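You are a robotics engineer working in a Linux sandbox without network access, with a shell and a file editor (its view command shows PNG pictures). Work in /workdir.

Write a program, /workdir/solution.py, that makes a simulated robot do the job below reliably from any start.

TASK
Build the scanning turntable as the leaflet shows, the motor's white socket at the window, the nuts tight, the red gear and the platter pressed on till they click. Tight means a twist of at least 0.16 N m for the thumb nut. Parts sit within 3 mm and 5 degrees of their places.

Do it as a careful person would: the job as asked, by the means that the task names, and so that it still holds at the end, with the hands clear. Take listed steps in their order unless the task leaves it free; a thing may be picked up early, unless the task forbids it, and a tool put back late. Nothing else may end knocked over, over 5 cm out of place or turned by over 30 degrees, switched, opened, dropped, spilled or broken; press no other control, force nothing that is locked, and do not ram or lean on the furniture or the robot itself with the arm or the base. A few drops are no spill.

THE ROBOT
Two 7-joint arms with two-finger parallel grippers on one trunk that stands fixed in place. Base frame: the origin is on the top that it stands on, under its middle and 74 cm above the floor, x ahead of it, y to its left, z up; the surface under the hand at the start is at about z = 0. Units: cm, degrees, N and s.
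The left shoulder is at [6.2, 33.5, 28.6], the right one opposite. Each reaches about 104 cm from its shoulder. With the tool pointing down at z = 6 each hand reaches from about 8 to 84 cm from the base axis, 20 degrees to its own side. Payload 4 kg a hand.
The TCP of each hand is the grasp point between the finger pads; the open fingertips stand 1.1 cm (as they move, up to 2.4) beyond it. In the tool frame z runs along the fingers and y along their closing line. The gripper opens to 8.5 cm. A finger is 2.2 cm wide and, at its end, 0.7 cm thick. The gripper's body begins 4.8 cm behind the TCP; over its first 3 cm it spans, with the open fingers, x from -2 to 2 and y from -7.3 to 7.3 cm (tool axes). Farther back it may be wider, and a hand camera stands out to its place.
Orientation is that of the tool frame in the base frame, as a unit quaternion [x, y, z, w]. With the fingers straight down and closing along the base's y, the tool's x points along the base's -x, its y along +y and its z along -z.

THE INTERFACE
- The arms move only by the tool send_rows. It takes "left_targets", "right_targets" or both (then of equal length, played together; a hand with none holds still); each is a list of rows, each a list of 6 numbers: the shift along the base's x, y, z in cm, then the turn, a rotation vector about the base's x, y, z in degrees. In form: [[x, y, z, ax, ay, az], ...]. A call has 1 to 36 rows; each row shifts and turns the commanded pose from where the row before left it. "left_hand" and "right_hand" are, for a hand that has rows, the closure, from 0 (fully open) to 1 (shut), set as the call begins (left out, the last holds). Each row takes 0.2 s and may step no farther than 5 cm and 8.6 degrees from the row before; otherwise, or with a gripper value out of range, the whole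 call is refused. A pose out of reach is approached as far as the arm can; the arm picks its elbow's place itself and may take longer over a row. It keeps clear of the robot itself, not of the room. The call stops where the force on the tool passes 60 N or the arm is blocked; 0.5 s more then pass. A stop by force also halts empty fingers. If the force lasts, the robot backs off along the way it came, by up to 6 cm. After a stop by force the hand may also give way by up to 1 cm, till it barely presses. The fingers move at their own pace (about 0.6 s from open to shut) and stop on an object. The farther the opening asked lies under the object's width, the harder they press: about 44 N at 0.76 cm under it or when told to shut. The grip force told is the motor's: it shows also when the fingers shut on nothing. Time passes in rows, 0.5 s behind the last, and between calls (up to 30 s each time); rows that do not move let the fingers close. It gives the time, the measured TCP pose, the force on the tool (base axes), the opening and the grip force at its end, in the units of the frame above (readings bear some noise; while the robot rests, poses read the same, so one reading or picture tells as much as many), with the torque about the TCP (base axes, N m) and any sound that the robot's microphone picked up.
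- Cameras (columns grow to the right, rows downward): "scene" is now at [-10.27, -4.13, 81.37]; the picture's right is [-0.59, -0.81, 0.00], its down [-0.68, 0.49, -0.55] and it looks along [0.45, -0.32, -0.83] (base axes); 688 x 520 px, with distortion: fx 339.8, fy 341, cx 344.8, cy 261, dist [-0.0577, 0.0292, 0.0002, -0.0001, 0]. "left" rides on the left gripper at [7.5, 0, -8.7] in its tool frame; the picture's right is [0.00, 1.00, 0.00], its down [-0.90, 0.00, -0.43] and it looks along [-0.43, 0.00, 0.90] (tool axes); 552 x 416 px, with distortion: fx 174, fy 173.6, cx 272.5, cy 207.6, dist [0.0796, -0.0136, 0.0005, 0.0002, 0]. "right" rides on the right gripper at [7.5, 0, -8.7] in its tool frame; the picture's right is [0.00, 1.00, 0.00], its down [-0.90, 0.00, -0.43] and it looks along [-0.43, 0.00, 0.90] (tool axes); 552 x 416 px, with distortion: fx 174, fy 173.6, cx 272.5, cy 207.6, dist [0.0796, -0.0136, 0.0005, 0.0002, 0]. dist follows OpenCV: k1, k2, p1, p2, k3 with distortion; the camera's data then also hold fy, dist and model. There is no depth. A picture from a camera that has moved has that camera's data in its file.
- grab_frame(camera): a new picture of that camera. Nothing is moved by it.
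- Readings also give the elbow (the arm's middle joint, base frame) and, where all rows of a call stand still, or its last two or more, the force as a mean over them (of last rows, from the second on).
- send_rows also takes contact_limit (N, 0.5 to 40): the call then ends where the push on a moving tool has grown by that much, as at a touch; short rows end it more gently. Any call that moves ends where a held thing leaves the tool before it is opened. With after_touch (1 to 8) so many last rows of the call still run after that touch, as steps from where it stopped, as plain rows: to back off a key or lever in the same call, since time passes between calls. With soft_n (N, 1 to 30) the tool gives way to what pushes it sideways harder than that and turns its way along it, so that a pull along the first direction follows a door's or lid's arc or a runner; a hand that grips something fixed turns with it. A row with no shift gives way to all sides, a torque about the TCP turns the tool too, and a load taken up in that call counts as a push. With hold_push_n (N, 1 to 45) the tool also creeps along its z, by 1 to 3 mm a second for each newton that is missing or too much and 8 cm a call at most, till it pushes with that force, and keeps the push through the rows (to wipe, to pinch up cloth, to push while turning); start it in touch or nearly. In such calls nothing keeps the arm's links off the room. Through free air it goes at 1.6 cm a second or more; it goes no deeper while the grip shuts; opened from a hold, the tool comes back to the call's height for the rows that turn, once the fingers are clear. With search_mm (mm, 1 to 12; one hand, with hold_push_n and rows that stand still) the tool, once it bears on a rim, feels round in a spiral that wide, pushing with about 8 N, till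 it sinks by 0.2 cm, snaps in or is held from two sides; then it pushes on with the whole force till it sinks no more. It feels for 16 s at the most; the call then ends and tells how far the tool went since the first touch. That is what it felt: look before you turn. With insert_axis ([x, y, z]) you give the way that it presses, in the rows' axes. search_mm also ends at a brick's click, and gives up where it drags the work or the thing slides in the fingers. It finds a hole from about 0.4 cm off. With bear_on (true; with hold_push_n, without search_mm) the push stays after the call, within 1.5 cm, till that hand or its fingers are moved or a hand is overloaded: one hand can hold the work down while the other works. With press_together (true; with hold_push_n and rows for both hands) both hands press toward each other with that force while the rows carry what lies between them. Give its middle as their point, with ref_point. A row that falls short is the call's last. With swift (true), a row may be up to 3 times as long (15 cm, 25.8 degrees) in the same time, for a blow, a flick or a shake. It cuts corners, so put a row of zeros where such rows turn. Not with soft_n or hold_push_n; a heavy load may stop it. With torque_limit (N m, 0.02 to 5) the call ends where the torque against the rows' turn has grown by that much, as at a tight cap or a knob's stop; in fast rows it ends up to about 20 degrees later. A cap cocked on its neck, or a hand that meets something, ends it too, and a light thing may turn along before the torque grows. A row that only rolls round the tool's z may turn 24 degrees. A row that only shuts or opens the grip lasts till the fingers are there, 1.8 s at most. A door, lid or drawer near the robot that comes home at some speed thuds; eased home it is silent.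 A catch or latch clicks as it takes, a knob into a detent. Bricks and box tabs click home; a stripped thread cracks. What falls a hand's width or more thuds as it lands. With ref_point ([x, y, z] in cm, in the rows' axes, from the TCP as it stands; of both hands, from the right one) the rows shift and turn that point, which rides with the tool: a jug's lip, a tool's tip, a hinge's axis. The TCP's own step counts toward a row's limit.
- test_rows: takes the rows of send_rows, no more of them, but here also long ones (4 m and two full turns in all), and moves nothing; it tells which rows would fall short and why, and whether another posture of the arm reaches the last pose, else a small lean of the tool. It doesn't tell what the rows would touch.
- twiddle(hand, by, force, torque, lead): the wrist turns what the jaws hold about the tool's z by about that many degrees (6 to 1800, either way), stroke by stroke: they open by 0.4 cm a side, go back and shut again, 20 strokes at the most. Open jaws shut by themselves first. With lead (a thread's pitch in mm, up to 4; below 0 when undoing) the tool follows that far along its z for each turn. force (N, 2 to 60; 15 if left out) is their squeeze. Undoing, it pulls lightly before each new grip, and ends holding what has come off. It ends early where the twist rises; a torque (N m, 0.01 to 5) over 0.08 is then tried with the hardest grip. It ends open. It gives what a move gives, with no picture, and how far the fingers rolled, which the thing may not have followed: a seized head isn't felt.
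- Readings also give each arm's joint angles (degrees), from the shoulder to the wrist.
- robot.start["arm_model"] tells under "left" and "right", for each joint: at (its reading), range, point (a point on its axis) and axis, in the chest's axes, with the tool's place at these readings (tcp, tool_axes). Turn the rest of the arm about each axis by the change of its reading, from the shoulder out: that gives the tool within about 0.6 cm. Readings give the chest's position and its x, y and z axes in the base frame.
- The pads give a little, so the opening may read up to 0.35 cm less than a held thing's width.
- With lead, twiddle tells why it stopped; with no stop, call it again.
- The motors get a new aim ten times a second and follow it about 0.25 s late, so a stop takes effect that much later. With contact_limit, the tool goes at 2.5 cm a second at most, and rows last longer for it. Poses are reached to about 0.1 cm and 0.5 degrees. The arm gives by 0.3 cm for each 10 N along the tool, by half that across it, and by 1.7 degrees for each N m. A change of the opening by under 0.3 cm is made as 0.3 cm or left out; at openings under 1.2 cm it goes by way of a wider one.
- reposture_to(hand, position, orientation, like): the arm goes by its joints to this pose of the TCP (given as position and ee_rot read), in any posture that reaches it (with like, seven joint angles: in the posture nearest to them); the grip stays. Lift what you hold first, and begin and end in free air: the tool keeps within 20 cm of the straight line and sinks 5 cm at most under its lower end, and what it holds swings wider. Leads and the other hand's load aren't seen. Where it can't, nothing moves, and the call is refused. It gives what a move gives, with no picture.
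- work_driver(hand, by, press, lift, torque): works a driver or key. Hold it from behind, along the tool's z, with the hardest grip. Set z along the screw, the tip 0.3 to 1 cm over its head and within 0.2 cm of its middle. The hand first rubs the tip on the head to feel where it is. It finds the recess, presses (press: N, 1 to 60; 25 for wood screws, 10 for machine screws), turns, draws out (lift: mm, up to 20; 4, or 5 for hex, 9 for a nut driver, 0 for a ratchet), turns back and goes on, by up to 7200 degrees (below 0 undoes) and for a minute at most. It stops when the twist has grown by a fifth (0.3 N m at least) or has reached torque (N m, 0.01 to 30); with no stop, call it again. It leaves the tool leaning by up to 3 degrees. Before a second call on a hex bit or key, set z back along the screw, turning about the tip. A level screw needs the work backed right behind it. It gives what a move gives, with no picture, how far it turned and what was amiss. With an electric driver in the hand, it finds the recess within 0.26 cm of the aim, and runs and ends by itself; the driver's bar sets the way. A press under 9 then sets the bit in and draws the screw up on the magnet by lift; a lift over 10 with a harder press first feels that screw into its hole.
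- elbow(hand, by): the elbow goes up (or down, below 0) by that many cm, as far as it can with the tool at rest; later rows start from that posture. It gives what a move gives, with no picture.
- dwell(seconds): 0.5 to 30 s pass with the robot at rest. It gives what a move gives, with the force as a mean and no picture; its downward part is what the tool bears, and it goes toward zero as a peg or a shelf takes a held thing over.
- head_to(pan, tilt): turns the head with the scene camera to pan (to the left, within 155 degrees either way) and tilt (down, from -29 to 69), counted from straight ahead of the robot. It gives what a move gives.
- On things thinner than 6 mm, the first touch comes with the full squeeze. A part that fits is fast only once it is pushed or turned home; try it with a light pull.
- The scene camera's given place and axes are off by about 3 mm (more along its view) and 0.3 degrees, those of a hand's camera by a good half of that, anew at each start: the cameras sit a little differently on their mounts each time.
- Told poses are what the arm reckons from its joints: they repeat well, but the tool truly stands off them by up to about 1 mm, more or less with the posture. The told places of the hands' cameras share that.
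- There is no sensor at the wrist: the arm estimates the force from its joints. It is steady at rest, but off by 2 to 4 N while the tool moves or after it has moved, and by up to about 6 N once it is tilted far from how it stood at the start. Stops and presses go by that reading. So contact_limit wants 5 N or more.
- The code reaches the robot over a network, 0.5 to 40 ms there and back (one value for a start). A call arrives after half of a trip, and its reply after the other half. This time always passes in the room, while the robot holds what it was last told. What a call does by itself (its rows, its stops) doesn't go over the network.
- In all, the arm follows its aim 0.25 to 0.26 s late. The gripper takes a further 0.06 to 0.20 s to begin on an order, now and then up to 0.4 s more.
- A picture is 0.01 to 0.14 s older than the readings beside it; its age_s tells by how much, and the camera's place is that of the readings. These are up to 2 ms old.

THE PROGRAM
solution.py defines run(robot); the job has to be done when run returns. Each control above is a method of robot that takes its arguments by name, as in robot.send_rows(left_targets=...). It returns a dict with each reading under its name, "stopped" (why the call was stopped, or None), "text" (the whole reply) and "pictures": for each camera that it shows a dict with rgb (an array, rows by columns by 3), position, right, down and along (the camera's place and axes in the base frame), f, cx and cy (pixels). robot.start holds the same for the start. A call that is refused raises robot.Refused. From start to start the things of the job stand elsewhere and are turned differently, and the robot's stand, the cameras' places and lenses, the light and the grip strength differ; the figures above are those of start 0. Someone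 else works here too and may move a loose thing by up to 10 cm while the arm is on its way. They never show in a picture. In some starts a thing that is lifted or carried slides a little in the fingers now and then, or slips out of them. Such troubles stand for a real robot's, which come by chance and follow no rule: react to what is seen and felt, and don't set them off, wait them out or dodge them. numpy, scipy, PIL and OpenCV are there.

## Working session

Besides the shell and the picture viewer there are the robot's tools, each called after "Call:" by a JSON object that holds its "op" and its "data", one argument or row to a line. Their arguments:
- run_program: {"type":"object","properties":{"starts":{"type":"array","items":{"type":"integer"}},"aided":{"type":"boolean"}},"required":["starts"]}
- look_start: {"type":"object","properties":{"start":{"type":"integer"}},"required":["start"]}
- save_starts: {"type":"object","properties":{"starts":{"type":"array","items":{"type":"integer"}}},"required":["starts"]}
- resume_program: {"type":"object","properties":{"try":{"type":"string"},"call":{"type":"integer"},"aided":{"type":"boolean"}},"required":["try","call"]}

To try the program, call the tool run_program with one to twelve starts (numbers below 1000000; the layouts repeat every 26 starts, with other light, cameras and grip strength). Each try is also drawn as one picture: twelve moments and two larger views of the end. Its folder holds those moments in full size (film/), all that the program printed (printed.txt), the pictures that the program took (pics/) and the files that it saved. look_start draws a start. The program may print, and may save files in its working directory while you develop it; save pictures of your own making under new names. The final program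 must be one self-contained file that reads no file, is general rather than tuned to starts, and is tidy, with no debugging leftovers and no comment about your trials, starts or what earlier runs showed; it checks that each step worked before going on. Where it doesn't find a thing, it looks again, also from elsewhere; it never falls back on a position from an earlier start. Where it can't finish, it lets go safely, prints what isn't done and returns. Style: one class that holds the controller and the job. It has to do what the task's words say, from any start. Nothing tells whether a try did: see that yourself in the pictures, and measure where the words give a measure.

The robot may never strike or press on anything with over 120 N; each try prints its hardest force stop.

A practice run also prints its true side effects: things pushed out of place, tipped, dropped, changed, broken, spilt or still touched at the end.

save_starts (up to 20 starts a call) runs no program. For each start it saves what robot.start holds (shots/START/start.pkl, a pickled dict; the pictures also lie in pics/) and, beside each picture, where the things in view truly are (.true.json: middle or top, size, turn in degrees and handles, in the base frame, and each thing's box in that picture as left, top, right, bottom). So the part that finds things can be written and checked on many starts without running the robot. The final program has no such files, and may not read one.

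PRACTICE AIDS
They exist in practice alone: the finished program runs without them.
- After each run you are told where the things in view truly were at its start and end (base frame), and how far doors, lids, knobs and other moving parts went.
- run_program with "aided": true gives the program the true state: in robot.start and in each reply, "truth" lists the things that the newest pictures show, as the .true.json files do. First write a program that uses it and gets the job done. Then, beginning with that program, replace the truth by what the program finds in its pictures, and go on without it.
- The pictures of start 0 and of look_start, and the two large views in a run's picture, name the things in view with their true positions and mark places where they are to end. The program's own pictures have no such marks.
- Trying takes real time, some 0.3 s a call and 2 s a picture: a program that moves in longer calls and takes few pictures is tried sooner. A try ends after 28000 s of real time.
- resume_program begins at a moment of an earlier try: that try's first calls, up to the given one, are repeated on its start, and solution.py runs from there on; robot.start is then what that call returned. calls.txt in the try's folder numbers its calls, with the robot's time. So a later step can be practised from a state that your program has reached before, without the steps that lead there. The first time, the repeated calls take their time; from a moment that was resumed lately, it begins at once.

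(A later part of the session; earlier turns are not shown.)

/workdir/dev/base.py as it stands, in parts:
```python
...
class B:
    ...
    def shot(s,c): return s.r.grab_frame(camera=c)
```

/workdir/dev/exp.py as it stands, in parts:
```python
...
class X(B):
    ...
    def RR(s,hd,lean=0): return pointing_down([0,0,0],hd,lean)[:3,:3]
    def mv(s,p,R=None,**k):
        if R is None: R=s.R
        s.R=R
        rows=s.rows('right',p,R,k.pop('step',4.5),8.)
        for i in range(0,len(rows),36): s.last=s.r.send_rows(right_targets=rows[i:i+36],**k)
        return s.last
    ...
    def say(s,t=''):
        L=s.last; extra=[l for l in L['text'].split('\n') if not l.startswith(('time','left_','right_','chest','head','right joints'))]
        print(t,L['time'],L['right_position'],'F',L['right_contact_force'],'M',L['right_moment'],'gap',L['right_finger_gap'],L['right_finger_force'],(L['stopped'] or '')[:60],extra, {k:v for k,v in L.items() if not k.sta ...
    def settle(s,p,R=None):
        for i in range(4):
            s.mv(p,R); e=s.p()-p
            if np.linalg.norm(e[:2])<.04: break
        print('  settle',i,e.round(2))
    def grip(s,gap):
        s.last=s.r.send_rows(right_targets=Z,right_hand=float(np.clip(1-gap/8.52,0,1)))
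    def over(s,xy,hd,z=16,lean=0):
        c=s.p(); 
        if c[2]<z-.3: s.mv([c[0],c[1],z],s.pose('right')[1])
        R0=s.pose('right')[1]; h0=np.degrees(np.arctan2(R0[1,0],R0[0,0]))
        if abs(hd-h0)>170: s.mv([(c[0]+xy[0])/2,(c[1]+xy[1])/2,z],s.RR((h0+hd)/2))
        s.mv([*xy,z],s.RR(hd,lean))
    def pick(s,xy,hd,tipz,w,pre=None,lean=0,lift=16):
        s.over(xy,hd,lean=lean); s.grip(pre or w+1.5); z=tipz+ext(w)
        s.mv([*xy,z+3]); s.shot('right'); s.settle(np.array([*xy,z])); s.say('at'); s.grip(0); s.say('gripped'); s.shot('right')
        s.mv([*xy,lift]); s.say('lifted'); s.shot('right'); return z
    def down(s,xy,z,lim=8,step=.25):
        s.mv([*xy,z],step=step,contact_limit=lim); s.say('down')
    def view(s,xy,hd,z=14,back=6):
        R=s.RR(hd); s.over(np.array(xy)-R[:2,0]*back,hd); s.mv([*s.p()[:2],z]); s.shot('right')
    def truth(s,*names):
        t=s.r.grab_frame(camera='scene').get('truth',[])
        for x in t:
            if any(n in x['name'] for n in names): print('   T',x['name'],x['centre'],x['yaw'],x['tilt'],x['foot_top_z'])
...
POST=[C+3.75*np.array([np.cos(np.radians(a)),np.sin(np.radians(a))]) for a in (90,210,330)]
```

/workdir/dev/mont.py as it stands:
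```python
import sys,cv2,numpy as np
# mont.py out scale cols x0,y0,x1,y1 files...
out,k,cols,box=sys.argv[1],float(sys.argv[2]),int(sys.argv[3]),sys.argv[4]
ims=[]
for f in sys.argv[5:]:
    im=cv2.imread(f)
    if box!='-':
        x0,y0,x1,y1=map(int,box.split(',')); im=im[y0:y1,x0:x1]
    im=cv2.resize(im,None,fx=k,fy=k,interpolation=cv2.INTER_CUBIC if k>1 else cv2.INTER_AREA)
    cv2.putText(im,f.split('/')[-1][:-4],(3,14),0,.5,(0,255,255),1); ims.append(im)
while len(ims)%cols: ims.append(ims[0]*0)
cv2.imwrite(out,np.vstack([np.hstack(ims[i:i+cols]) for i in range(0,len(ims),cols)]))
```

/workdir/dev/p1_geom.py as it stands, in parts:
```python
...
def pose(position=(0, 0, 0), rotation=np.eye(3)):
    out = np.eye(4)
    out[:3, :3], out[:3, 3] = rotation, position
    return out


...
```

```bash
cd /workdir; sed -e 's/stopped in row \([0-9]*\) (right hand): the force on the tool change.*as far along as the tool got"/STOP\1/' runs/009_start0/printed.txt | cut -c1-250 | head -60; ls runs/009_start0/pics | tail -30 | tr '\n' ' '
```

```text
begin 149.4 [46.84, -12.88, 12.19] F [0.5, -0.6, 0.4] M [0.26, 0.1, 0.18] gap 2.2 44.4  [] {}
  settle 0 [ 0.01 -0.03  0.03]
down 154.4 [46.86, -12.86, 12.82] F [0.7, -0.6, -0.2] M [0.18, 0.12, 0.06] gap 1.04 0.0 STOP5] {}
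push 35 157.3 [46.92, -12.88, 9.82] F [-6.5, -2.6, 33.8] M [-0.11, 0.37, 0.05] gap 1.16 3.3  [] {}
   T planet bearing [64.5, -28.7, 2.4] 0.0 0 [2.0, 2.7]
   T planet bearing [46.8, -12.9, 7.0] 90.0 0 [6.6, 7.4]
   T planet bearing [64.5, -19.1, 2.4] 0.0 0 [2.0, 2.7]
down 162.9 [46.88, -16.63, 11.69] F [0.7, -0.2, 2.5] M [0.21, 0.19, 0.08] gap 0.0 34.4 STOP5] {}
push 10 164.6 [46.9, -16.61, 11.67] F [-0.1, -0.3, 10.7] M [0.24, 0.16, 0.04] gap 0.0 33.3  [] {}
   T sun gear [46.8, -16.7, 7.9] 1.0 0 [6.5, 9.2]
push 20 166.4 [46.93, -16.62, 11.66] F [-2.9, -1.3, 19.3] M [0.15, 0.22, 0.04] gap 0.0 33.9  [] {}
   T sun gear [46.8, -16.7, 7.9] 1.0 0 [6.5, 9.2]
push 30 168.2 [46.94, -16.61, 11.57] F [-5.5, -3.1, 30.2] M [0.17, 0.38, 0.09] gap 0.0 33.6  ['heard: snap'] {'heard': 'snap'}
   T sun gear [46.8, -16.7, 7.8] 1.0 0 [6.4, 9.1]
push 40 169.9 [46.95, -16.6, 11.57] F [-8.0, -4.4, 40.2] M [0.15, 0.46, 0.08] gap 0.0 34.1  [] {}
   T sun gear [46.8, -16.7, 7.8] 1.0 0 [6.4, 9.1]
  settle 1 [-0.03  0.   -0.03]
at 181.3 [56.57, -25.6, 3.89] F [1.9, 0.5, -0.2] M [-0.04, 0.3, 0.08] gap 2.89 0.1  [] {}
gripped 182.4 [56.57, -25.58, 3.89] F [1.9, 0.6, -0.1] M [-0.05, 0.3, 0.07] gap 1.36 44.2  [] {}
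lifted 183.8 [56.61, -25.55, 16.07] F [1.2, -0.1, 0.0] M [0.07, 0.17, -0.01] gap 1.36 44.0  [] {}
  settle 2 [ 0.01 -0.    0.03]
down 191.7 [50.03, -18.44, 8.7] F [0.2, -0.2, 2.6] M [0.07, 0.15, -0.04] gap 1.36 43.5 STOP21] {}
   T turntable base [46.7, -16.7, 5.6] 0.0 0 [1.2, 10.0]
   T nylon spacer [50.0, -18.6, 6.2] 6.0 0 [5.7, 6.7]
   T nylon spacer [46.8, -12.9, 6.2] 90.0 0 [5.7, 6.7]
   T nylon spacer [43.4, -18.6, 6.2] 5.0 0 [5.7, 6.7]
  settle 3 [ 0.07  0.05 -0.  ]
at 200.3 [64.66, -19.0, 4.55] F [0.2, 0.2, 0.0] M [0.06, 0.11, -0.07] gap 3.68 0.0  [] {}
gripped 201.5 [64.66, -19.04, 4.55] F [0.4, 0.4, 0.3] M [0.01, 0.14, -0.05] gap 2.2 43.3  [] {}
lifted 202.8 [64.62, -19.03, 16.04] F [0.6, -0.2, -1.4] M [0.09, 0.22, -0.04] gap 2.2 43.9  [] {}
  settle 0 [-0.03  0.02  0.04]
down 208.2 [43.62, -18.46, 12.2] F [1.8, 0.7, -0.5] M [0.06, 0.07, 0.18] gap 2.2 43.9 STOP6] {}
push 25 211.5 [43.63, -18.48, 11.24] F [-2.3, -2.3, 22.6] M [0.09, 0.24, 0.23] gap 2.2 44.0  [] {}
   T turntable base [46.7, -16.7, 5.6] 0.0 0 [1.2, 10.0]
   T planet bearing [64.5, -28.7, 2.4] 0.0 0 [2.0, 2.7]
   T planet bearing [46.8, -12.9, 7.0] 90.0 0 [6.7, 7.4]
   T planet bearing [43.5, -18.6, 9.1] 30.0 1 [8.7, 9.4]
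  settle 0 [ 0.   -0.02 -0.01]
at 219.2 [64.59, -28.67, 4.54] F [0.5, 1.0, 0.3] M [0.03, 0.18, -0.01] gap 3.68 0.0  [] {}
gripped 220.3 [64.61, -28.67, 4.55] F [0.6, 1.0, 0.8] M [0.03, 0.18, -0.01] gap 2.2 44.1  [] {}
lifted 221.4 [64.48, -28.6, 16.08] F [0.6, 0.5, -1.6] M [-0.05, 0.14, 0.03] gap 2.2 43.8  [] {}
  settle 2 [-0.02 -0.   -0.03]
down 228.4 [50.08, -18.52, 12.14] F [0.7, 0.6, 1.6] M [0.07, 0.17, 0.06] gap 2.2 43.6 STOP6] {}
push 25 231.8 [50.07, -18.51, 9.4] F [-3.4, -1.1, 16.0] M [0.09, 0.39, 0.03] gap 2.2 43.5  [] {}
   T turntable base [46.7, -16.7, 5.6] 0.0 0 [1.2, 10.0]
   T planet bearing [50.0, -18.6, 7.2] -30.0 0 [6.9, 7.6]
   T planet bearing [46.8, -12.9, 7.0] 90.0 0 [6.7, 7.4]
   T planet bearing [43.5, -18.6, 9.1] 30.0 1 [8.7, 9.4]
  settle 3 [-0.05 -0.01 -0.06]
at 245.4 [71.76, -20.48, 3.65] F [-0.4, -0.8, -0.7] M [0.34, -0.17, 0.04] gap 6.47 0.1  [] {}
gripped 247.0 [71.84, -20.53, 3.7] F [-0.8, -0.5, -0.8] M [0.25, -0.26, 0.04] gap 4.91 43.8  [] {}
lifted 248.3 [71.85, -20.45, 16.04] F [-0.3, -0.5, -0.1] M [0.14, 0.02, 0.09] gap 4.91 44.3  [] {}
  settle 3 [ 0.04  0.07 -0.  ]
down 260.0 [46.89, -12.78, 10.3] F [1.1, 0.7, 0.3] M [0.11, 0.27, 0.03] gap 4.91 43.3 STOP14] {}
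   T planet gear [78.0, -32.7, 1.8] -118.0 0 [1.2, 2.4]
   T planet gear [46.8, -12.9, 8.5] 90.0 2 [7.8, 9.1]
   T planet gear [73.1, -9.8, 1.8] 90.0 0 [1.2, 2.4]
   T sun gear [46.8, -16.7, 7.8] 1.0 0 [6.4, 9.1]
push 10 261.8 [46.91, -12.7, 10.1] F [-0.1, 0.6, 8.6] M [-0.01, 0.31, -0.04] gap 4.91 43.7  [] {}
   T planet gear [78.0, -32.7, 1.8] -118.0 0 [1.2, 2.4]
283_scene.json 283_scene.png 287_right.json 287_right.png 292_right.json 292_right.png 298_right.json 298_right.png 301_right.json 301_right.png 304_right.json 304_right.png 311_right.json 311_right.png 313_right.json 313_right.png 314_scene.json 314_scene.png 316_scene.json 316_scene.png 318_scene.json 318_scene.png 320_scene.json 320_scene.png 321_right.json 321_right.png 327_right.json 327_right.png 328_scene.json 328_scene.png 
```

```bash
cd /workdir; P=runs/009_start0/pics; python3 dev/mont.py v/a.png 2 2 130,60,420,330 $P/292_right.png $P/298_right.png $P/304_right.png $P/311_right.png $P/313_right.png $P/327_right.png
```

```text
(no output)
```

View /workdir/v/a.png

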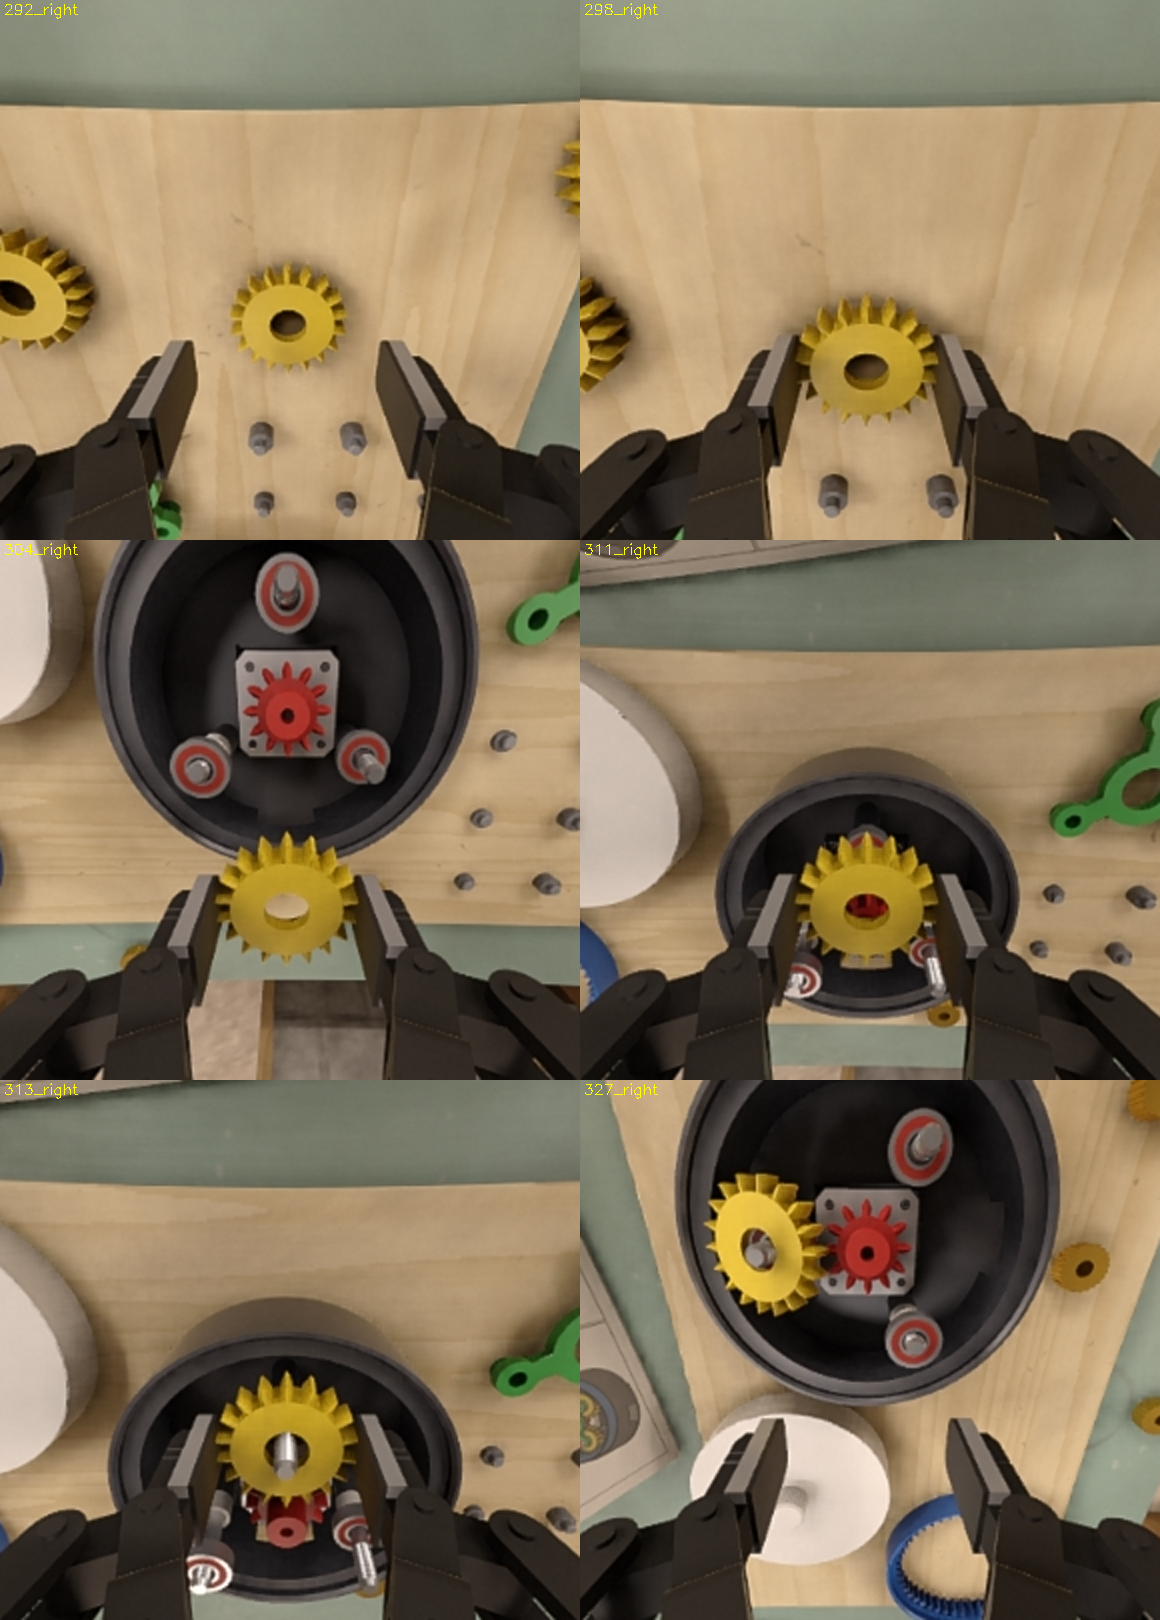

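```bash
cd /workdir
python3 - <<'E'
s=open('dev/exp.py').read()
s=s.replace("if not l.startswith(('time','left_','right_','chest','head','right joints'))]","if not l.startswith(('time','left_','right_','chest','head','right joints','stopped in','heard'))]").replace("(L['stopped'] or '')[:60]","(L['stopped'] or '').replace('(right hand)','').replace('the force on the tool changed by as much as was asked','TOUCH').split('; the commanded')[0]")
s+='''
def push(b,f,n=6,**k):
    b.last=b.r.send_rows(right_targets=Z*n,hold_push_n=f,**k); b.say('push %d'%f)
'''
open('dev/exp.py','w').write(s)
E
cat > solution.py <<'E'
import sys; sys.path.insert(0,'/workdir/dev')
from exp import *
def run(robot):
    b=X(robot)
    b.last=robot.send_rows(right_targets=Z); b.R=b.RR(90); b.say('begin')
    z=3.7
    def planet(k,th):
        xy=POST[k]; hd=th+(170+(th-1)*2/3+10)%20-10
        b.over(xy,hd); b.settle(np.array([*xy,z+9.2]))
        b.down(xy,z+5,lim=6); b.shot('right'); b.truth('planet gear','sun')
        for f in (8,16): push(b,f); b.truth('planet gear')
        b.shot('right'); b.grip(5.8); b.mv([*xy,16]); b.view(C,0); b.truth('planet gear','sun','base')
    planet(0,90)
    for k,hd in ((1,30),(2,-30)):
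        b.grip(0); b.grip(1.2); b.over(POST[k],hd); b.settle(np.array([*POST[k],13.2])); b.down(POST[k],9.5); push(b,35,10); b.mv([*POST[k],16])
    b.truth('bearing')
    b.pick([73.2,-9.75],10,1.5,4.95); planet(1,30)
    b.pick([78.1,-32.6],2,1.5,4.95); planet(2,-30)
    # ring
    u=np.array([np.cos(np.radians(30)),np.sin(np.radians(30))])*6.95
    z=b.pick(np.array([21.1,-25.4])+u,-60,2.55,.3,pre=1.4)
    b.view(C+u,-60); b.over(C+u,-60.25); b.settle(np.array([*(C+u),z+7.5])); b.shot('right')
    b.down(C+u,z+5,lim=6); b.shot('right'); b.truth('ring','planet gear','sun'); push(b,8); b.truth('ring')
    b.grip(1.4); b.mv([*(C+u),16]); b.view(C,0); b.truth('ring','planet gear','sun','base')
    # bridge
    z=b.pick([61.8,-11.45+.7],90,1.85,4.2,pre=5.2); xy=C+[0,.7]
    b.view(C,90); b.over(xy,90); b.settle(np.array([*xy,z+9.2])); b.shot('right')
    b.down(xy,z+5.5,lim=6); b.shot('right'); b.truth('bridge'); push(b,10); b.truth('bridge')
    b.grip(5); b.mv([*xy,16]); b.view(C,0); b.truth('bridge','base')
    z=b.pick([45.2,-28.2],0,1.7,2.4); xy=POST[0]
    b.over(xy,0); b.settle(np.array([*xy,z+9.2])); b.shot('right')
    b.down(xy,z+7,lim=6); b.shot('right'); b.truth('nut')
E
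```

```text
(no output)
```

Call:
{"op": "resume_program", "data": {
  "try": "009_start0",
  "call": 287,
  "aided": true
}}

```text
start 0: the program ran to its end; ended at 451 s after 191 calls; force stops 2, the hardest at 83 N; side effects: tt base is still touched; picture: runs/010_start0/film.png
truly, at the start (base frame, cm): turntable base middle [46.7, -16.7, 5.6], turned 0.0 degrees; turntable motor middle [34.5, -28.7, 4.3], turned 90.0 degrees; nylon spacer middle [59.2, -28.7, 2.1], turned 0.0 degrees; planet bearing middle [64.5, -28.7, 2.4], turned 0.0 degrees; planet gear middle [78.0, -32.7, 1.8], turned -118.0 degrees; nylon spacer middle [59.2, -23.9, 2.1], turned 0.0 degrees; planet bearing middle [64.5, -23.9, 2.4], turned 0.0 degrees; planet gear middle [71.7, -20.6, 1.8], turned 0.0 degrees; nylon spacer middle [59.2, -19.1, 2.1], turned 0.0 degrees; planet bearing middle [64.5, -19.1, 2.4], turned 0.0 degrees; planet gear middle [73.1, -9.9, 1.8], turned 90.0 degrees; ring gear middle [21.0, -25.5, 2.3], turned 0.0 degrees; gear bridge middle [61.7, -10.6, 1.9], turned 0.0 degrees; sun gear middle [34.9, -22.2, 2.6], turned 0.0 degrees; thumb nut middle [34.9, -36.7, 0.7], turned 65.0 degrees; thumb nut middle [45.1, -28.3, 1.9], turned -177.0 degrees
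truly, at the end (base frame, cm): turntable base middle [46.7, -16.7, 5.6], turned 0.0 degrees; turntable motor middle [46.8, -16.9, 5.5], turned 0.0 degrees; nylon spacer middle [50.0, -18.6, 6.2], turned 3.0 degrees; planet bearing middle [50.0, -18.5, 7.1], turned -30.0 degrees; planet gear middle [50.0, -18.5, 7.3], turned -140.0 degrees; nylon spacer middle [46.8, -13.0, 6.2], turned 89.0 degrees; planet bearing middle [46.8, -12.9, 7.1], turned 89.0 degrees; planet gear middle [46.8, -12.9, 7.3], turned 101.0 degrees; nylon spacer middle [43.5, -18.6, 6.2], turned 5.0 degrees; planet bearing middle [43.5, -18.6, 7.0], turned 30.0 degrees; planet gear middle [43.5, -18.5, 7.3], turned 120.0 degrees; ring gear middle [46.8, -16.6, 7.7], turned 0.0 degrees; gear bridge middle [46.7, -15.7, 8.1], turned 0.0 degrees; sun gear middle [46.8, -16.6, 7.8], turned 1.0 degrees; thumb nut middle [34.9, -36.7, 0.7], turned 65.0 degrees; thumb nut middle [45.1, -28.3, 1.9], turned -177.0 degrees
.08] gap 0.4 40.0  [] {}
   T planet bearing [50.0, -18.6, 7.1] -30.0 2 [6.7, 7.5]
   T planet bearing [46.8, -13.0, 7.1] 89.0 2 [6.7, 7.4]
   T planet bearing [43.5, -18.6, 7.0] 30.0 0 [6.7, 7.4]
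   T ring gear [46.8, -16.7, 7.7] 0.0 0 [6.6, 8.7]
   T turntable base [46.7, -16.7, 5.6] 0.0 0 [1.2, 10.0]
   T planet bearing [50.0, -18.6, 7.1] -30.0 2 [6.7, 7.5]
   T planet gear [50.0, -18.6, 7.3] -142.0 2 [6.6, 8.0]
   T planet bearing [46.8, -13.0, 7.1] 89.0 2 [6.7, 7.4]
   T planet gear [46.8, -12.9, 7.3] 100.0 2 [6.6, 8.0]
   T planet bearing [43.5, -18.6, 7.0] 30.0 0 [6.7, 7.4]
   T planet gear [43.5, -18.5, 7.3] 118.0 0 [6.7, 7.9]
   T ring gear [46.7, -16.7, 7.7] -1.0 0 [6.6, 8.7]
   T sun gear [46.8, -16.6, 7.8] 1.0 0 [6.4, 9.1]
  settle 2 [0.   0.01 0.02]
at 410.5 [61.8, -10.74, 4.2] F [1.2, 0.4, -0.8] M [0.01, 0.24, -0.1] gap 5.2 0.0  [] {}
gripped 412.1 [61.77, -10.76, 4.19] F [1.5, 0.3, -0.6] M [0.03, 0.31, -0.1] gap 4.2 43.1  [] {}
lifted 413.3 [61.77, -10.78, 16.06] F [0.9, -0.5, -1.3] M [0.34, 0.2, -0.14] gap 4.2 43.6  [] {}
  settle 2 [ 0.01 -0.03  0.01]
down 424.5 [46.82, -15.95, 10.41] F [0.7, 0.9, 0.7] M [0.05, 0.13, 0.11] gap 4.2 43.6 stopped in row 14 : TOUCH [] {}
   T gear bridge [46.7, -15.8, 8.1] 0.0 0 [7.4, 8.7]
push 10 426.3 [46.83, -15.94, 10.4] F [-1.9, -0.2, 8.7] M [0.0, 0.09, 0.08] gap 4.2 44.5  [] {}
   T gear bridge [46.7, -15.8, 8.1] 0.0 0 [7.4, 8.7]
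   T turntable base [46.7, -16.7, 5.6] 0.0 0 [1.2, 10.0]
   T gear bridge [46.7, -15.8, 8.1] 0.0 0 [7.4, 8.8]
  settle 3 [ 0.45 -0.46  1.97]
at 440.8 [45.65, -28.66, 6.16] F [1.2, -0.6, 0.4] M [0.15, 0.34, -0.02] gap 3.87 0.1 stopped in row 1 : the force on the tool passed its limit at 83 N (the readings are from after the stop) ['stops so far: 2, the hardest at 83 N'] {'stops so far': '2, the hardest at 83 N'}
gripped 441.9 [45.61, -28.56, 6.08] F [1.3, 0.5, 0.5] M [0.1, 0.29, -0.01] gap 0.0 35.1  ['stops so far: 2, the hardest at 83 N'] {'stops so far': '2, the hardest at 83 N'}
lifted 443.2 [45.1, -28.19, 15.99] F [1.0, -0.5, -0.2] M [0.25, 0.24, -0.04] gap 0.0 34.8  ['stops so far: 2, the hardest at 83 N'] {'stops so far': '2, the hardest at 83 N'}
  settle 3 [-0.05 -0.01  0.06]
down 450.9 [46.79, -12.88, 12.47] F [1.1, 0.3, 1.8] M [0.12, 0.21, 0.05] gap 0.0 34.3 stopped in row 7 : TOUCH ['stops so far: 2, the hardest at 83 N'] {'stops so far': '2, the hardest at 83 N'}
   T thumb nut [34.9, -36.7, 0.7] 65.0 0 [0.0, 1.4]
   T thumb nut [45.1, -28.3, 1.9] -177.0 0 [1.2, 2.6]
```

```bash
cd /workdir; grep -v "bearing" runs/010_start0/printed.txt | cut -c1-170 | head -100; ls runs/010_start0/pics | grep right.png | tail -42 | tr '\n' ' '; tail -42 runs/010_start0/calls.txt | tr '\n' ';'
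```

```text
begin 268.8 [46.87, -12.56, 10.02] F [-3.9, 3.3, 18.8] M [0.09, 0.39, 0.18] gap 4.91 44.4  [] {}
  settle 1 [-0.03  0.02 -0.05]
down 276.5 [46.76, -12.78, 10.65] F [0.4, 0.8, 1.1] M [-0.15, 0.15, -0.04] gap 4.91 44.0 stopped in row 12 : TOUCH [] {}
   T planet gear [78.0, -32.6, 1.8] -118.0 0 [1.2, 2.4]
   T planet gear [46.7, -13.0, 8.4] 99.0 21 [7.0, 9.9]
   T planet gear [73.1, -9.8, 1.8] 90.0 0 [1.2, 2.4]
   T sun gear [46.8, -16.7, 7.8] 1.0 0 [6.4, 9.1]
push 8 278.3 [46.87, -12.74, 10.64] F [-1.0, 1.1, 8.0] M [-0.1, 0.13, -0.02] gap 4.91 43.7  [] {}
   T planet gear [78.0, -32.6, 1.8] -118.0 0 [1.2, 2.4]
   T planet gear [46.8, -12.9, 8.4] 99.0 21 [6.9, 9.8]
   T planet gear [73.1, -9.8, 1.8] 90.0 0 [1.2, 2.4]
push 16 280.1 [46.89, -12.68, 10.59] F [-2.9, -0.1, 15.7] M [-0.06, 0.24, 0.01] gap 4.91 43.4  [] {}
   T planet gear [78.0, -32.6, 1.8] -118.0 0 [1.2, 2.4]
   T planet gear [46.8, -12.9, 8.3] 99.0 20 [6.9, 9.7]
   T planet gear [73.1, -9.8, 1.8] 90.0 0 [1.2, 2.4]
   T turntable base [46.7, -16.7, 5.6] 0.0 0 [1.2, 10.0]
   T planet gear [78.0, -32.6, 1.8] -118.0 0 [1.2, 2.4]
   T planet gear [46.8, -12.9, 7.5] 99.0 13 [6.3, 8.8]
   T planet gear [73.1, -9.8, 1.8] 90.0 0 [1.2, 2.4]
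   T sun gear [46.8, -16.7, 7.8] 1.0 0 [6.4, 9.1]
  settle 0 [-0.03 -0.    0.02]
down 294.1 [43.52, -18.49, 12.01] F [-0.7, 0.3, 1.2] M [0.12, 0.09, 0.03] gap 1.2 0.0 stopped in row 8 : TOUCH [] {}
push 35 296.6 [43.52, -18.48, 9.87] F [-6.8, -2.3, 26.8] M [-0.06, 0.19, 0.18] gap 1.2 0.2  [] {}
  settle 2 [0.02 0.02 0.  ]
down 308.1 [50.14, -18.5, 10.52] F [-0.6, -0.2, 2.0] M [0.19, 0.03, -0.08] gap 1.2 0.1 stopped in row 14 : TOUCH [] {}
push 35 310.6 [50.19, -18.46, 9.83] F [-9.3, -2.2, 35.0] M [0.02, 0.39, 0.03] gap 1.27 3.8  [] {}
  settle 3 [0.05 0.02 0.11]
at 320.1 [73.25, -9.73, 3.82] F [0.0, 0.4, -0.6] M [0.03, 0.01, -0.09] gap 6.44 0.1  [] {}
gripped 321.6 [73.23, -9.72, 3.72] F [-0.7, 0.0, -0.9] M [0.12, -0.11, -0.03] gap 4.91 44.0  [] {}
lifted 322.9 [73.18, -9.8, 15.96] F [1.1, 0.9, -0.1] M [0.04, 0.3, 0.17] gap 4.91 44.0  [] {}
  settle 1 [-0.01  0.01 -0.01]
down 331.0 [43.65, -18.48, 9.17] F [1.4, 0.5, 2.1] M [0.11, 0.0, 0.17] gap 4.91 43.9 stopped in row 17 : TOUCH [] {}
   T planet gear [78.0, -32.6, 1.8] -118.0 0 [1.2, 2.4]
   T planet gear [46.8, -12.9, 7.3] 99.0 3 [6.6, 8.0]
   T planet gear [43.5, -18.6, 7.3] 119.0 0 [6.7, 7.9]
   T sun gear [46.8, -16.6, 7.8] 1.0 0 [6.4, 9.1]
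push 8 332.8 [43.65, -18.49, 9.17] F [0.6, 1.0, 8.0] M [0.1, 0.02, 0.17] gap 4.91 44.3  [] {}
   T planet gear [78.0, -32.6, 1.8] -118.0 0 [1.2, 2.4]
   T planet gear [46.8, -12.9, 7.3] 99.0 2 [6.6, 8.0]
   T planet gear [43.5, -18.6, 7.3] 119.0 0 [6.7, 7.9]
push 16 334.6 [43.64, -18.48, 9.17] F [-0.3, -0.8, 16.5] M [0.07, 0.05, 0.18] gap 4.91 44.3  [] {}
   T planet gear [78.0, -32.6, 1.8] -118.0 0 [1.2, 2.4]
   T planet gear [46.8, -12.9, 7.3] 99.0 2 [6.6, 8.0]
   T planet gear [43.5, -18.6, 7.3] 119.0 0 [6.7, 7.9]
   T turntable base [46.7, -16.7, 5.6] 0.0 0 [1.2, 10.0]
   T planet gear [78.0, -32.6, 1.8] -118.0 0 [1.2, 2.4]
   T planet gear [46.8, -12.9, 7.3] 99.0 2 [6.6, 8.0]
   T planet gear [43.5, -18.6, 7.3] 119.0 0 [6.7, 7.9]
   T sun gear [46.8, -16.6, 7.8] 1.0 0 [6.4, 9.1]
  settle 2 [-0.02 -0.01  0.09]
at 350.0 [78.08, -32.61, 3.8] F [0.3, 0.1, -0.3] M [0.08, 0.05, -0.23] gap 6.47 0.0  [] {}
gripped 351.6 [78.07, -32.6, 3.78] F [0.2, 0.1, -0.3] M [0.08, 0.04, -0.22] gap 4.91 43.6  [] {}
lifted 354.4 [77.93, -32.61, 13.9] F [-0.1, -0.5, -1.0] M [0.28, 0.0, 0.04] gap 4.91 43.6  ['right hand out of reach, approached as far as the arm can: row 3 (row 3: join
  settle 1 [ 0.01  0.03 -0.01]
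down 363.5 [50.04, -18.47, 10.44] F [0.3, -0.1, 1.5] M [0.1, 0.23, 0.04] gap 4.91 43.6 stopped in row 13 : TOUCH [] {}
   T planet gear [49.9, -18.5, 8.5] -141.0 1 [7.9, 9.1]
   T planet gear [46.8, -12.9, 7.3] 99.0 2 [6.6, 8.0]
   T planet gear [43.5, -18.6, 7.3] 119.0 0 [6.7, 7.9]
   T sun gear [46.8, -16.6, 7.8] 1.0 0 [6.4, 9.1]
push 8 365.3 [50.09, -18.46, 10.43] F [-1.0, 0.1, 6.9] M [0.22, 0.32, 0.09] gap 4.91 43.3  [] {}
   T planet gear [50.0, -18.5, 8.5] -141.0 0 [7.9, 9.1]
   T planet gear [46.8, -12.9, 7.3] 100.0 2 [6.6, 8.0]
   T planet gear [43.5, -18.6, 7.3] 119.0 0 [6.7, 7.9]
push 16 367.0 [50.13, -18.51, 9.21] F [-2.1, -3.1, 14.8] M [0.02, 0.01, 0.14] gap 4.91 43.0  [] {}
   T planet gear [50.0, -18.6, 7.3] -141.0 4 [6.4, 8.1]
   T planet gear [46.8, -12.9, 7.3] 100.0 2 [6.6, 8.0]
   T planet gear [43.5, -18.6, 7.3] 119.0 0 [6.7, 7.9]
   T turntable base [46.7, -16.7, 5.6] 0.0 0 [1.2, 10.0]
   T planet gear [50.0, -18.6, 7.3] -141.0 3 [6.5, 8.1]
   T planet gear [46.8, -12.9, 7.3] 100.0 2 [6.6, 8.0]
   T planet gear [43.5, -18.6, 7.3] 119.0 0 [6.7, 7.9]
   T sun gear [46.8, -16.6, 7.8] 1.0 0 [6.4, 9.1]
  settle 3 [-0.06 -0.02  0.  ]
at 380.5 [27.06, -21.94, 5.05] F [0.7, 0.7, -0.4] M [0.0, 0.28, -0.08] gap 1.36 0.1  [] {}
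gripped 381.4 [27.06, -21.94, 5.06] F [0.6, 0.7, 0.1] M [-0.03, 0.25, -0.09] gap 0.4 40.2  [] {}
lifted 382.5 [27.14, -21.89, 16.02] F [1.2, 0.5, -1.0] M [0.18, 0.2, -0.07] gap 0.4 40.1  [] {}
  settle 3 [-0.03  0.03  0.02]
down 393.9 [52.85, -13.19, 10.5] F [0.1, -0.4, 0.9] M [-0.04, 0.09, 0.07] gap 0.4 39.9 stopped in row 11 : TOUCH [] {}
   T planet gear [50.0, -18.6, 7.3] -141.0 2 [6.6, 8.0]
   T planet gear [46.8, -12.9, 7.3] 100.0 2 [6.6, 8.0]
   T planet gear [43.5, -18.5, 7.3] 118.0 0 [6.7, 7.9]
   T ring gear [46.7, -16.7, 7.7] -1.0 0 [6.6, 8.7]
   T sun gear [46.8, -16.6, 7.8] 1.0 0 [6.4, 9.1]
push 8 395.7 [52.88, -13.15, 10.5] F [-0.2, -1.9, 7.3] M [0.05, 0.23, 0.08] gap 0.4 40.0  [] {}
   T ring gear [46.8, -16.7, 7.7] 0.0 0 [6.6, 8.7]
   T turntable base [46.7, -16.7, 5.6] 0.0 0 [1.2, 10.0]
   T planet gear [50.0, -18.6, 7.3] -142.0 2 [6.6, 8.0]
   T planet gear [46.8, -12.9, 7.3] 100.0 2 [6.6, 8.0]
   T planet gear [43.5, -18.5, 7.3] 118.0 0 [6.7, 7.9]
   T ring gear [46.7, -16.7, 7.7] -1.0 0 [6.6, 8.7]
   T sun gear [46.8, -16.6, 7.8] 1.0 0 [6.4, 9.1]
  settle 2 [0.   0.01 0.02]
at 410.5 [61.8, -10.74, 4.2] F [1.2, 0.4, -0.8] M [0.01, 0.24, -0.1] gap 5.2 0.0  [] {}
gripped 412.1 [61.77, -10.76, 4.19] F [1.5, 0.3, -0.6] M [0.03, 0.31, -0.1] gap 4.2 43.1  [] {}
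lifted 413.3 [61.77, -10.78, 16.06] F [0.9, -0.5, -1.3] M [0.34, 0.2, -0.14] gap 4.2 43.6  [] {}
  settle 2 [ 0.01 -0.03  0.01]
down 424.5 [46.82, -15.95, 10.41] F [0.7, 0.9, 0.7] M [0.05, 0.13, 0.11] gap 4.2 43.6 stopped in row 14 : TOUCH [] {}
   T gear bridge [46.7, -15.8, 8.1] 0.0 0 [7.4, 8.7]
push 10 426.3 [46.83, -15.94, 10.4] F [-1.9, -0.2, 8.7] M [0.0, 0.09, 0.08] gap 4.2 44.5  [] {}
   T gear bridge [46.7, -15.8, 8.1] 0.0 0 [7.4, 8.7]
330_right.png 336_right.png 342_right.png 368_right.png 374_right.png 376_right.png 382_right.png 388_right.png 394_right.png 400_right.png 405_right.png 407_right.png 414_right.png 420_right.png 426_right.png 432_right.png 438_right.png 440_right.png 443_right.png 450_right.png 453_right.png 462_right.png 468_right.png 473_right.png 475_right.png 478_right.png 484_right.png 487_right.png 496_right.png 502_right.png 508_right.png 510_right.png 516_right.png 518_right.png 437 416.5 s send_rows;438 416.5 s grab_frame;439 418.0 s send_rows;440 418.9 s send_rows;441 419.6 s send_rows;442 420.4 s send_rows;443 421.1 s send_rows;444 421.1 s grab_frame;445 424.5 s send_rows;446 424.5 s grab_frame;447 424.6 s grab_frame;448 426.3 s send_rows;449 426.3 s grab_frame;450 427.7 s send_rows;451 428.6 s send_rows;452 429.3 s send_rows;453 432.2 s send_rows;454 433.1 s send_rows;455 433.1 s grab_frame;456 433.2 s grab_frame;457 433.9 s send_rows;458 435.0 s send_rows;459 435.9 s send_rows;460 437.6 s send_rows;461 437.6 s grab_frame;462 438.4 s send_rows;463 439.2 s send_rows;464 439.9 s send_rows;465 440.8 s send_rows;466 441.9 s send_rows;467 441.9 s grab_frame;468 443.2 s send_rows;469 443.2 s grab_frame;470 445.3 s send_rows;471 446.8 s send_rows;472 447.5 s send_rows;473 448.2 s send_rows;474 449.0 s send_rows;475 449.0 s grab_frame;476 450.9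 s send_rows;477 450.9 s grab_frame;478 450.9 s grab_frame;
```

View /workdir/runs/010_start0/film.png

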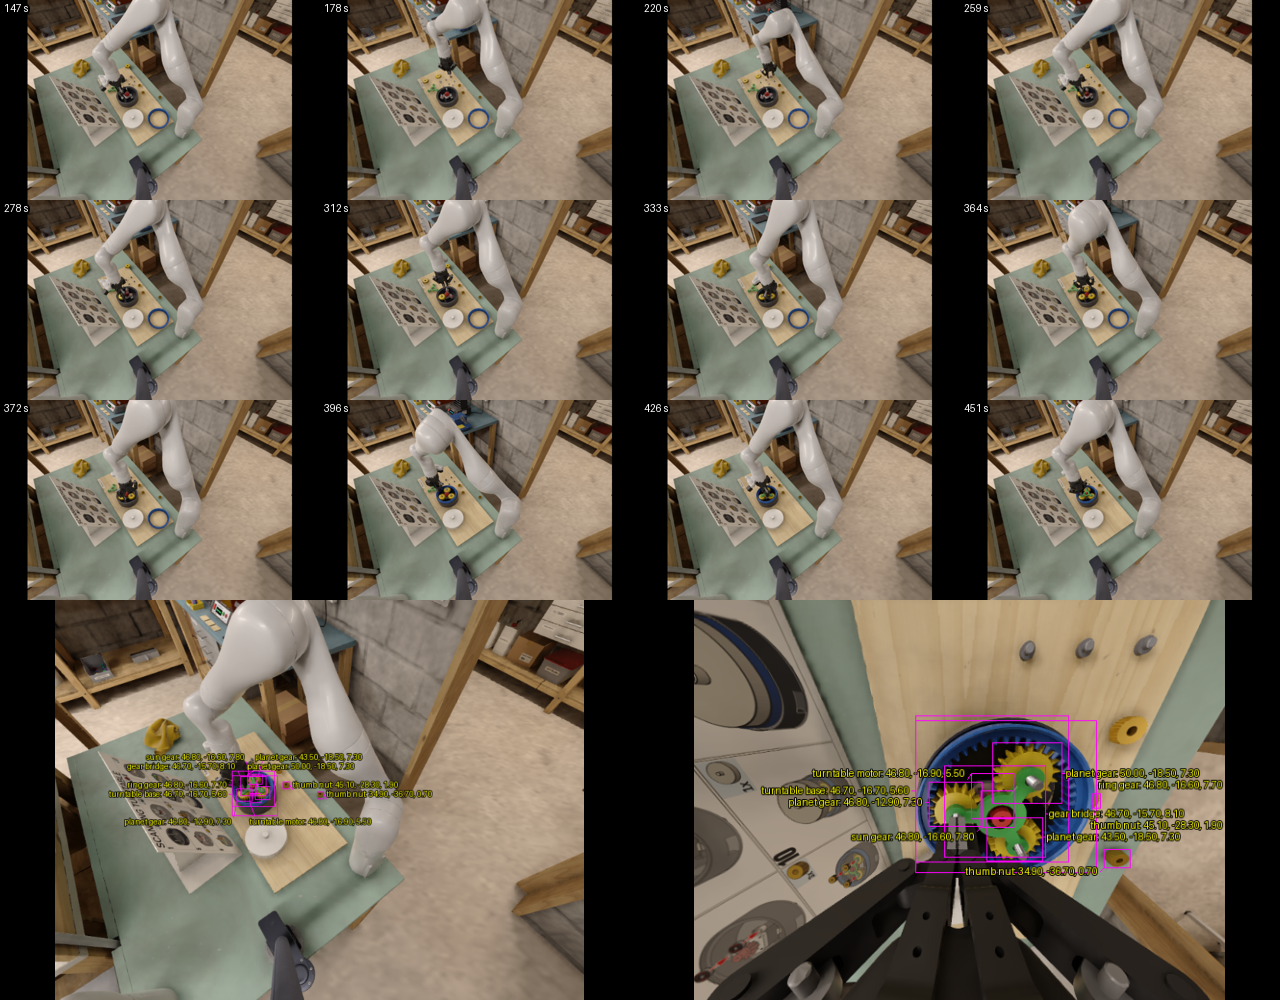

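```bash
cd /workdir
cat > solution.py <<'E'
import sys; sys.path.insert(0,'/workdir/dev')
from exp import *
def run(robot):
    b=X(robot)
    b.last=robot.send_rows(right_targets=Z); b.R=b.RR(0); b.say('begin')
    z=b.pick([45.2,-28.2],-90,1.8,2.4); xy=POST[0]
    b.over(xy,0); b.settle(np.array([*xy,z+9.2])); b.shot('right')
    b.down(xy,z+7,lim=6); b.shot('right'); b.truth('nut')
    for i in range(4):
        b.last=robot.twiddle(hand='right',by=360 if i==0 else 1800,force=15,torque=.2,lead=1.25); b.say('tw'); print(b.last['right_joint angles'],b.last['right_ee_rot']); b.shot('right'); b.truth('nut','base')
E
```

```text
(no output)
```

Call:
{"op": "resume_program", "data": {
  "try": "010_start0",
  "call": 456,
  "aided": true
}}

```text
start 0: the program ran to its end; ended at 637 s after 34 calls; force stops 0; side effects: none; picture: runs/011_start0/film.png
truly, at the start (base frame, cm): turntable base middle [46.7, -16.7, 5.6], turned 0.0 degrees; turntable motor middle [34.5, -28.7, 4.3], turned 90.0 degrees; nylon spacer middle [59.2, -28.7, 2.1], turned 0.0 degrees; planet bearing middle [64.5, -28.7, 2.4], turned 0.0 degrees; planet gear middle [78.0, -32.7, 1.8], turned -118.0 degrees; nylon spacer middle [59.2, -23.9, 2.1], turned 0.0 degrees; planet bearing middle [64.5, -23.9, 2.4], turned 0.0 degrees; planet gear middle [71.7, -20.6, 1.8], turned 0.0 degrees; nylon spacer middle [59.2, -19.1, 2.1], turned 0.0 degrees; planet bearing middle [64.5, -19.1, 2.4], turned 0.0 degrees; planet gear middle [73.1, -9.9, 1.8], turned 90.0 degrees; ring gear middle [21.0, -25.5, 2.3], turned 0.0 degrees; gear bridge middle [61.7, -10.6, 1.9], turned 0.0 degrees; sun gear middle [34.9, -22.2, 2.6], turned 0.0 degrees; thumb nut middle [34.9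, -36.7, 0.7], turned 65.0 degrees; thumb nut middle [45.1, -28.3, 1.9], turned -177.0 degrees
truly, at the end (base frame, cm): turntable base middle [46.8, -16.7, 5.6], turned 0.0 degrees; turntable motor middle [46.8, -16.9, 5.5], turned 0.0 degrees; planet gear middle [50.0, -18.5, 7.3], turned -142.0 degrees; planet gear middle [46.8, -12.9, 7.3], turned 100.0 degrees; planet bearing middle [43.5, -18.5, 7.0], turned 30.0 degrees; planet gear middle [43.5, -18.5, 7.3], turned 118.0 degrees; ring gear middle [46.7, -16.7, 7.7], turned -1.0 degrees; gear bridge middle [46.7, -15.7, 8.1], turned -1.0 degrees; sun gear middle [46.8, -16.6, 7.8], turned 1.0 degrees; thumb nut middle [34.9, -36.7, 0.7], turned 65.0 degrees; thumb nut middle [46.8, -12.9, 9.5], turned -86.0 degrees; thumb nut middle [52.7, -29.7, 1.9], turned 0.0 degrees; turntable platter middle [30.1, -11.6, 3.5], turned 0.0 degrees; turntable kit board middle [46.7, -18.7, 1.3], turned 0.0 degrees; printed pot middle [53.2, 48.0, 42.8], turned 44.0 degrees; leaflet middle [50.7, 9.6, 13.3], turned 7.0 degrees
.0] M [-0.03, 0.23, 0.0] gap 2.44 43.6  [] {}
lifted 444.0 [45.2, -28.12, 16.1] F [1.2, 1.5, -1.5] M [0.03, 0.15, -0.11] gap 2.44 43.4  [] {}
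  settle 3 [ 0.05 -0.04  0.02]
down 451.6 [46.78, -12.86, 12.7] F [1.4, -0.5, -0.4] M [0.3, 0.19, 0.05] gap 2.44 44.0 stopped in row 6 : TOUCH [] {}
   T thumb nut [34.9, -36.7, 0.7] 65.0 0 [0.0, 1.4]
   T thumb nut [46.8, -12.9, 10.2] -87.0 0 [9.5, 10.9]
   T thumb nut [52.7, -29.7, 1.9] 0.0 0 [1.2, 2.6]
tw 474.1 [46.81, -12.88, 12.6] F [0.2, 0.7, -0.2] M [0.02, 0.03, -0.17] gap 3.6 0.1  ['fingers rolled: 360.0', 'strokes: 3'] {'fingers rolled': 360.0, 'strokes': 3}
[59.5, 40.1, 53.4, 101.4, -37.8, 58.4, -171.7] [0.002, 1.0, 0.003, -0.002]
   T turntable base [46.8, -16.7, 5.6] 0.0 0 [1.2, 10.0]
   T thumb nut [34.9, -36.7, 0.7] 65.0 0 [0.0, 1.4]
   T thumb nut [46.8, -12.9, 10.1] -86.0 0 [9.4, 10.8]
   T thumb nut [52.7, -29.7, 1.9] 0.0 0 [1.2, 2.6]
tw 546.3 [46.87, -12.87, 12.16] F [0.2, 0.2, -0.5] M [0.02, 0.1, -0.09] gap 3.6 0.1  ['fingers rolled: 910.0', 'strokes: 6'] {'fingers rolled': 910.0, 'strokes': 6}
[64.2, 45.0, 63.5, 102.2, -46.1, 62.8, -174.9] [0.093, 0.996, 0.005, 0.001]
   T turntable base [46.8, -16.7, 5.6] 0.0 0 [1.2, 10.0]
   T thumb nut [34.9, -36.7, 0.7] 65.0 0 [0.0, 1.4]
   T thumb nut [46.8, -12.9, 9.8] 85.0 0 [9.1, 10.5]
   T thumb nut [52.7, -29.7, 1.9] 0.0 0 [1.2, 2.6]
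tw 625.1 [46.84, -12.88, 11.88] F [0.1, -0.2, 0.1] M [0.11, 0.05, -0.03] gap 3.6 0.1 the twist at the wrist rose to the torque asked for ['fingers rolled: 852.0', 'strokes: 7', 'stopped: the twist at the wrist rose to the torque asked for'] {'fingers rolled': 852.0, 'strokes': 7}
[50.3, 35.1, 36.1, 102.3, -25.7, 50.3, -119.5] [-0.523, 0.852, -0.005, 0.006]
   T turntable base [46.8, -16.7, 5.6] 0.0 0 [1.2, 10.0]
   T thumb nut [34.9, -36.7, 0.7] 65.0 0 [0.0, 1.4]
   T thumb nut [46.8, -12.9, 9.5] -79.0 0 [8.8, 10.2]
   T thumb nut [52.7, -29.7, 1.9] 0.0 0 [1.2, 2.6]
tw 636.5 [46.81, -12.87, 11.86] F [1.0, -0.3, 0.4] M [0.06, 0.25, 0.01] gap 3.68 0.0 the twist at the wrist rose to the torque asked for ['fingers rolled: 0.0', 'strokes: 2', 'stopped: the twist at the wrist rose to the torque asked for'] {'fingers rolled': 0.0, 'strokes': 2}
[50.5, 35.2, 36.5, 102.3, -26.0, 50.4, -120.8] [-0.512, 0.859, -0.004, 0.005]
   T turntable base [46.8, -16.7, 5.6] 0.0 0 [1.2, 10.0]
   T thumb nut [34.9, -36.7, 0.7] 65.0 0 [0.0, 1.4]
   T thumb nut [46.8, -12.9, 9.5] -86.0 0 [8.8, 10.2]
   T thumb nut [52.7, -29.7, 1.9] 0.0 0 [1.2, 2.6]
```

```bash
cd /workdir; ls -l --time-style=full-iso runs/011_start0/ runs/010_start0 | cut -c30-; tail -3 runs/011_start0/calls.txt; cat > solution.py <<'E'
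import sys; sys.path.insert(0,'/workdir/dev')
from exp import *
def run(robot):
    b=X(robot)
    b.last=robot.send_rows(right_targets=Z); b.R=b.pose('right')[1]; b.say('begin')
    def T():
        for x in b.last['truth']:
            if 'base' in x['name'] or ('nut' in x['name'] and x['centre'][2]>8): print('    ',x['name'],x['centre'],x['yaw'])
    for t in (.2,.2,.25,.3,.4,.6):
        b.last=robot.twiddle(hand='right',by=90,force=15,torque=t,lead=1.25); b.say('tw %g'%t); b.truth('nut','base')
E
```

```text
435 1970-01-01 00:00:00.000000000 +0000 calls.txt
096 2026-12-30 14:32:08.481193054 +0000 film
038 1970-01-01 00:00:00.000000000 +0000 film.png
096 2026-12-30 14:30:32.111730137 +0000 pics
502 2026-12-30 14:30:32.125189532 +0000 printed.txt
795 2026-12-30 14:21:12.458946585 +0000 solution.py



699 1970-01-01 00:00:00.000000000 +0000 calls.txt
096 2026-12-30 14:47:51.585227524 +0000 film
636 1970-01-01 00:00:00.000000000 +0000 film.png
096 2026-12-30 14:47:34.197239246 +0000 pics
764 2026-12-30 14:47:34.233226889 +0000 printed.txt
577 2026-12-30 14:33:08.369504604 +0000 solution.py
488 636.5 s twiddle
489 636.5 s grab_frame
490 636.6 s grab_frame
```

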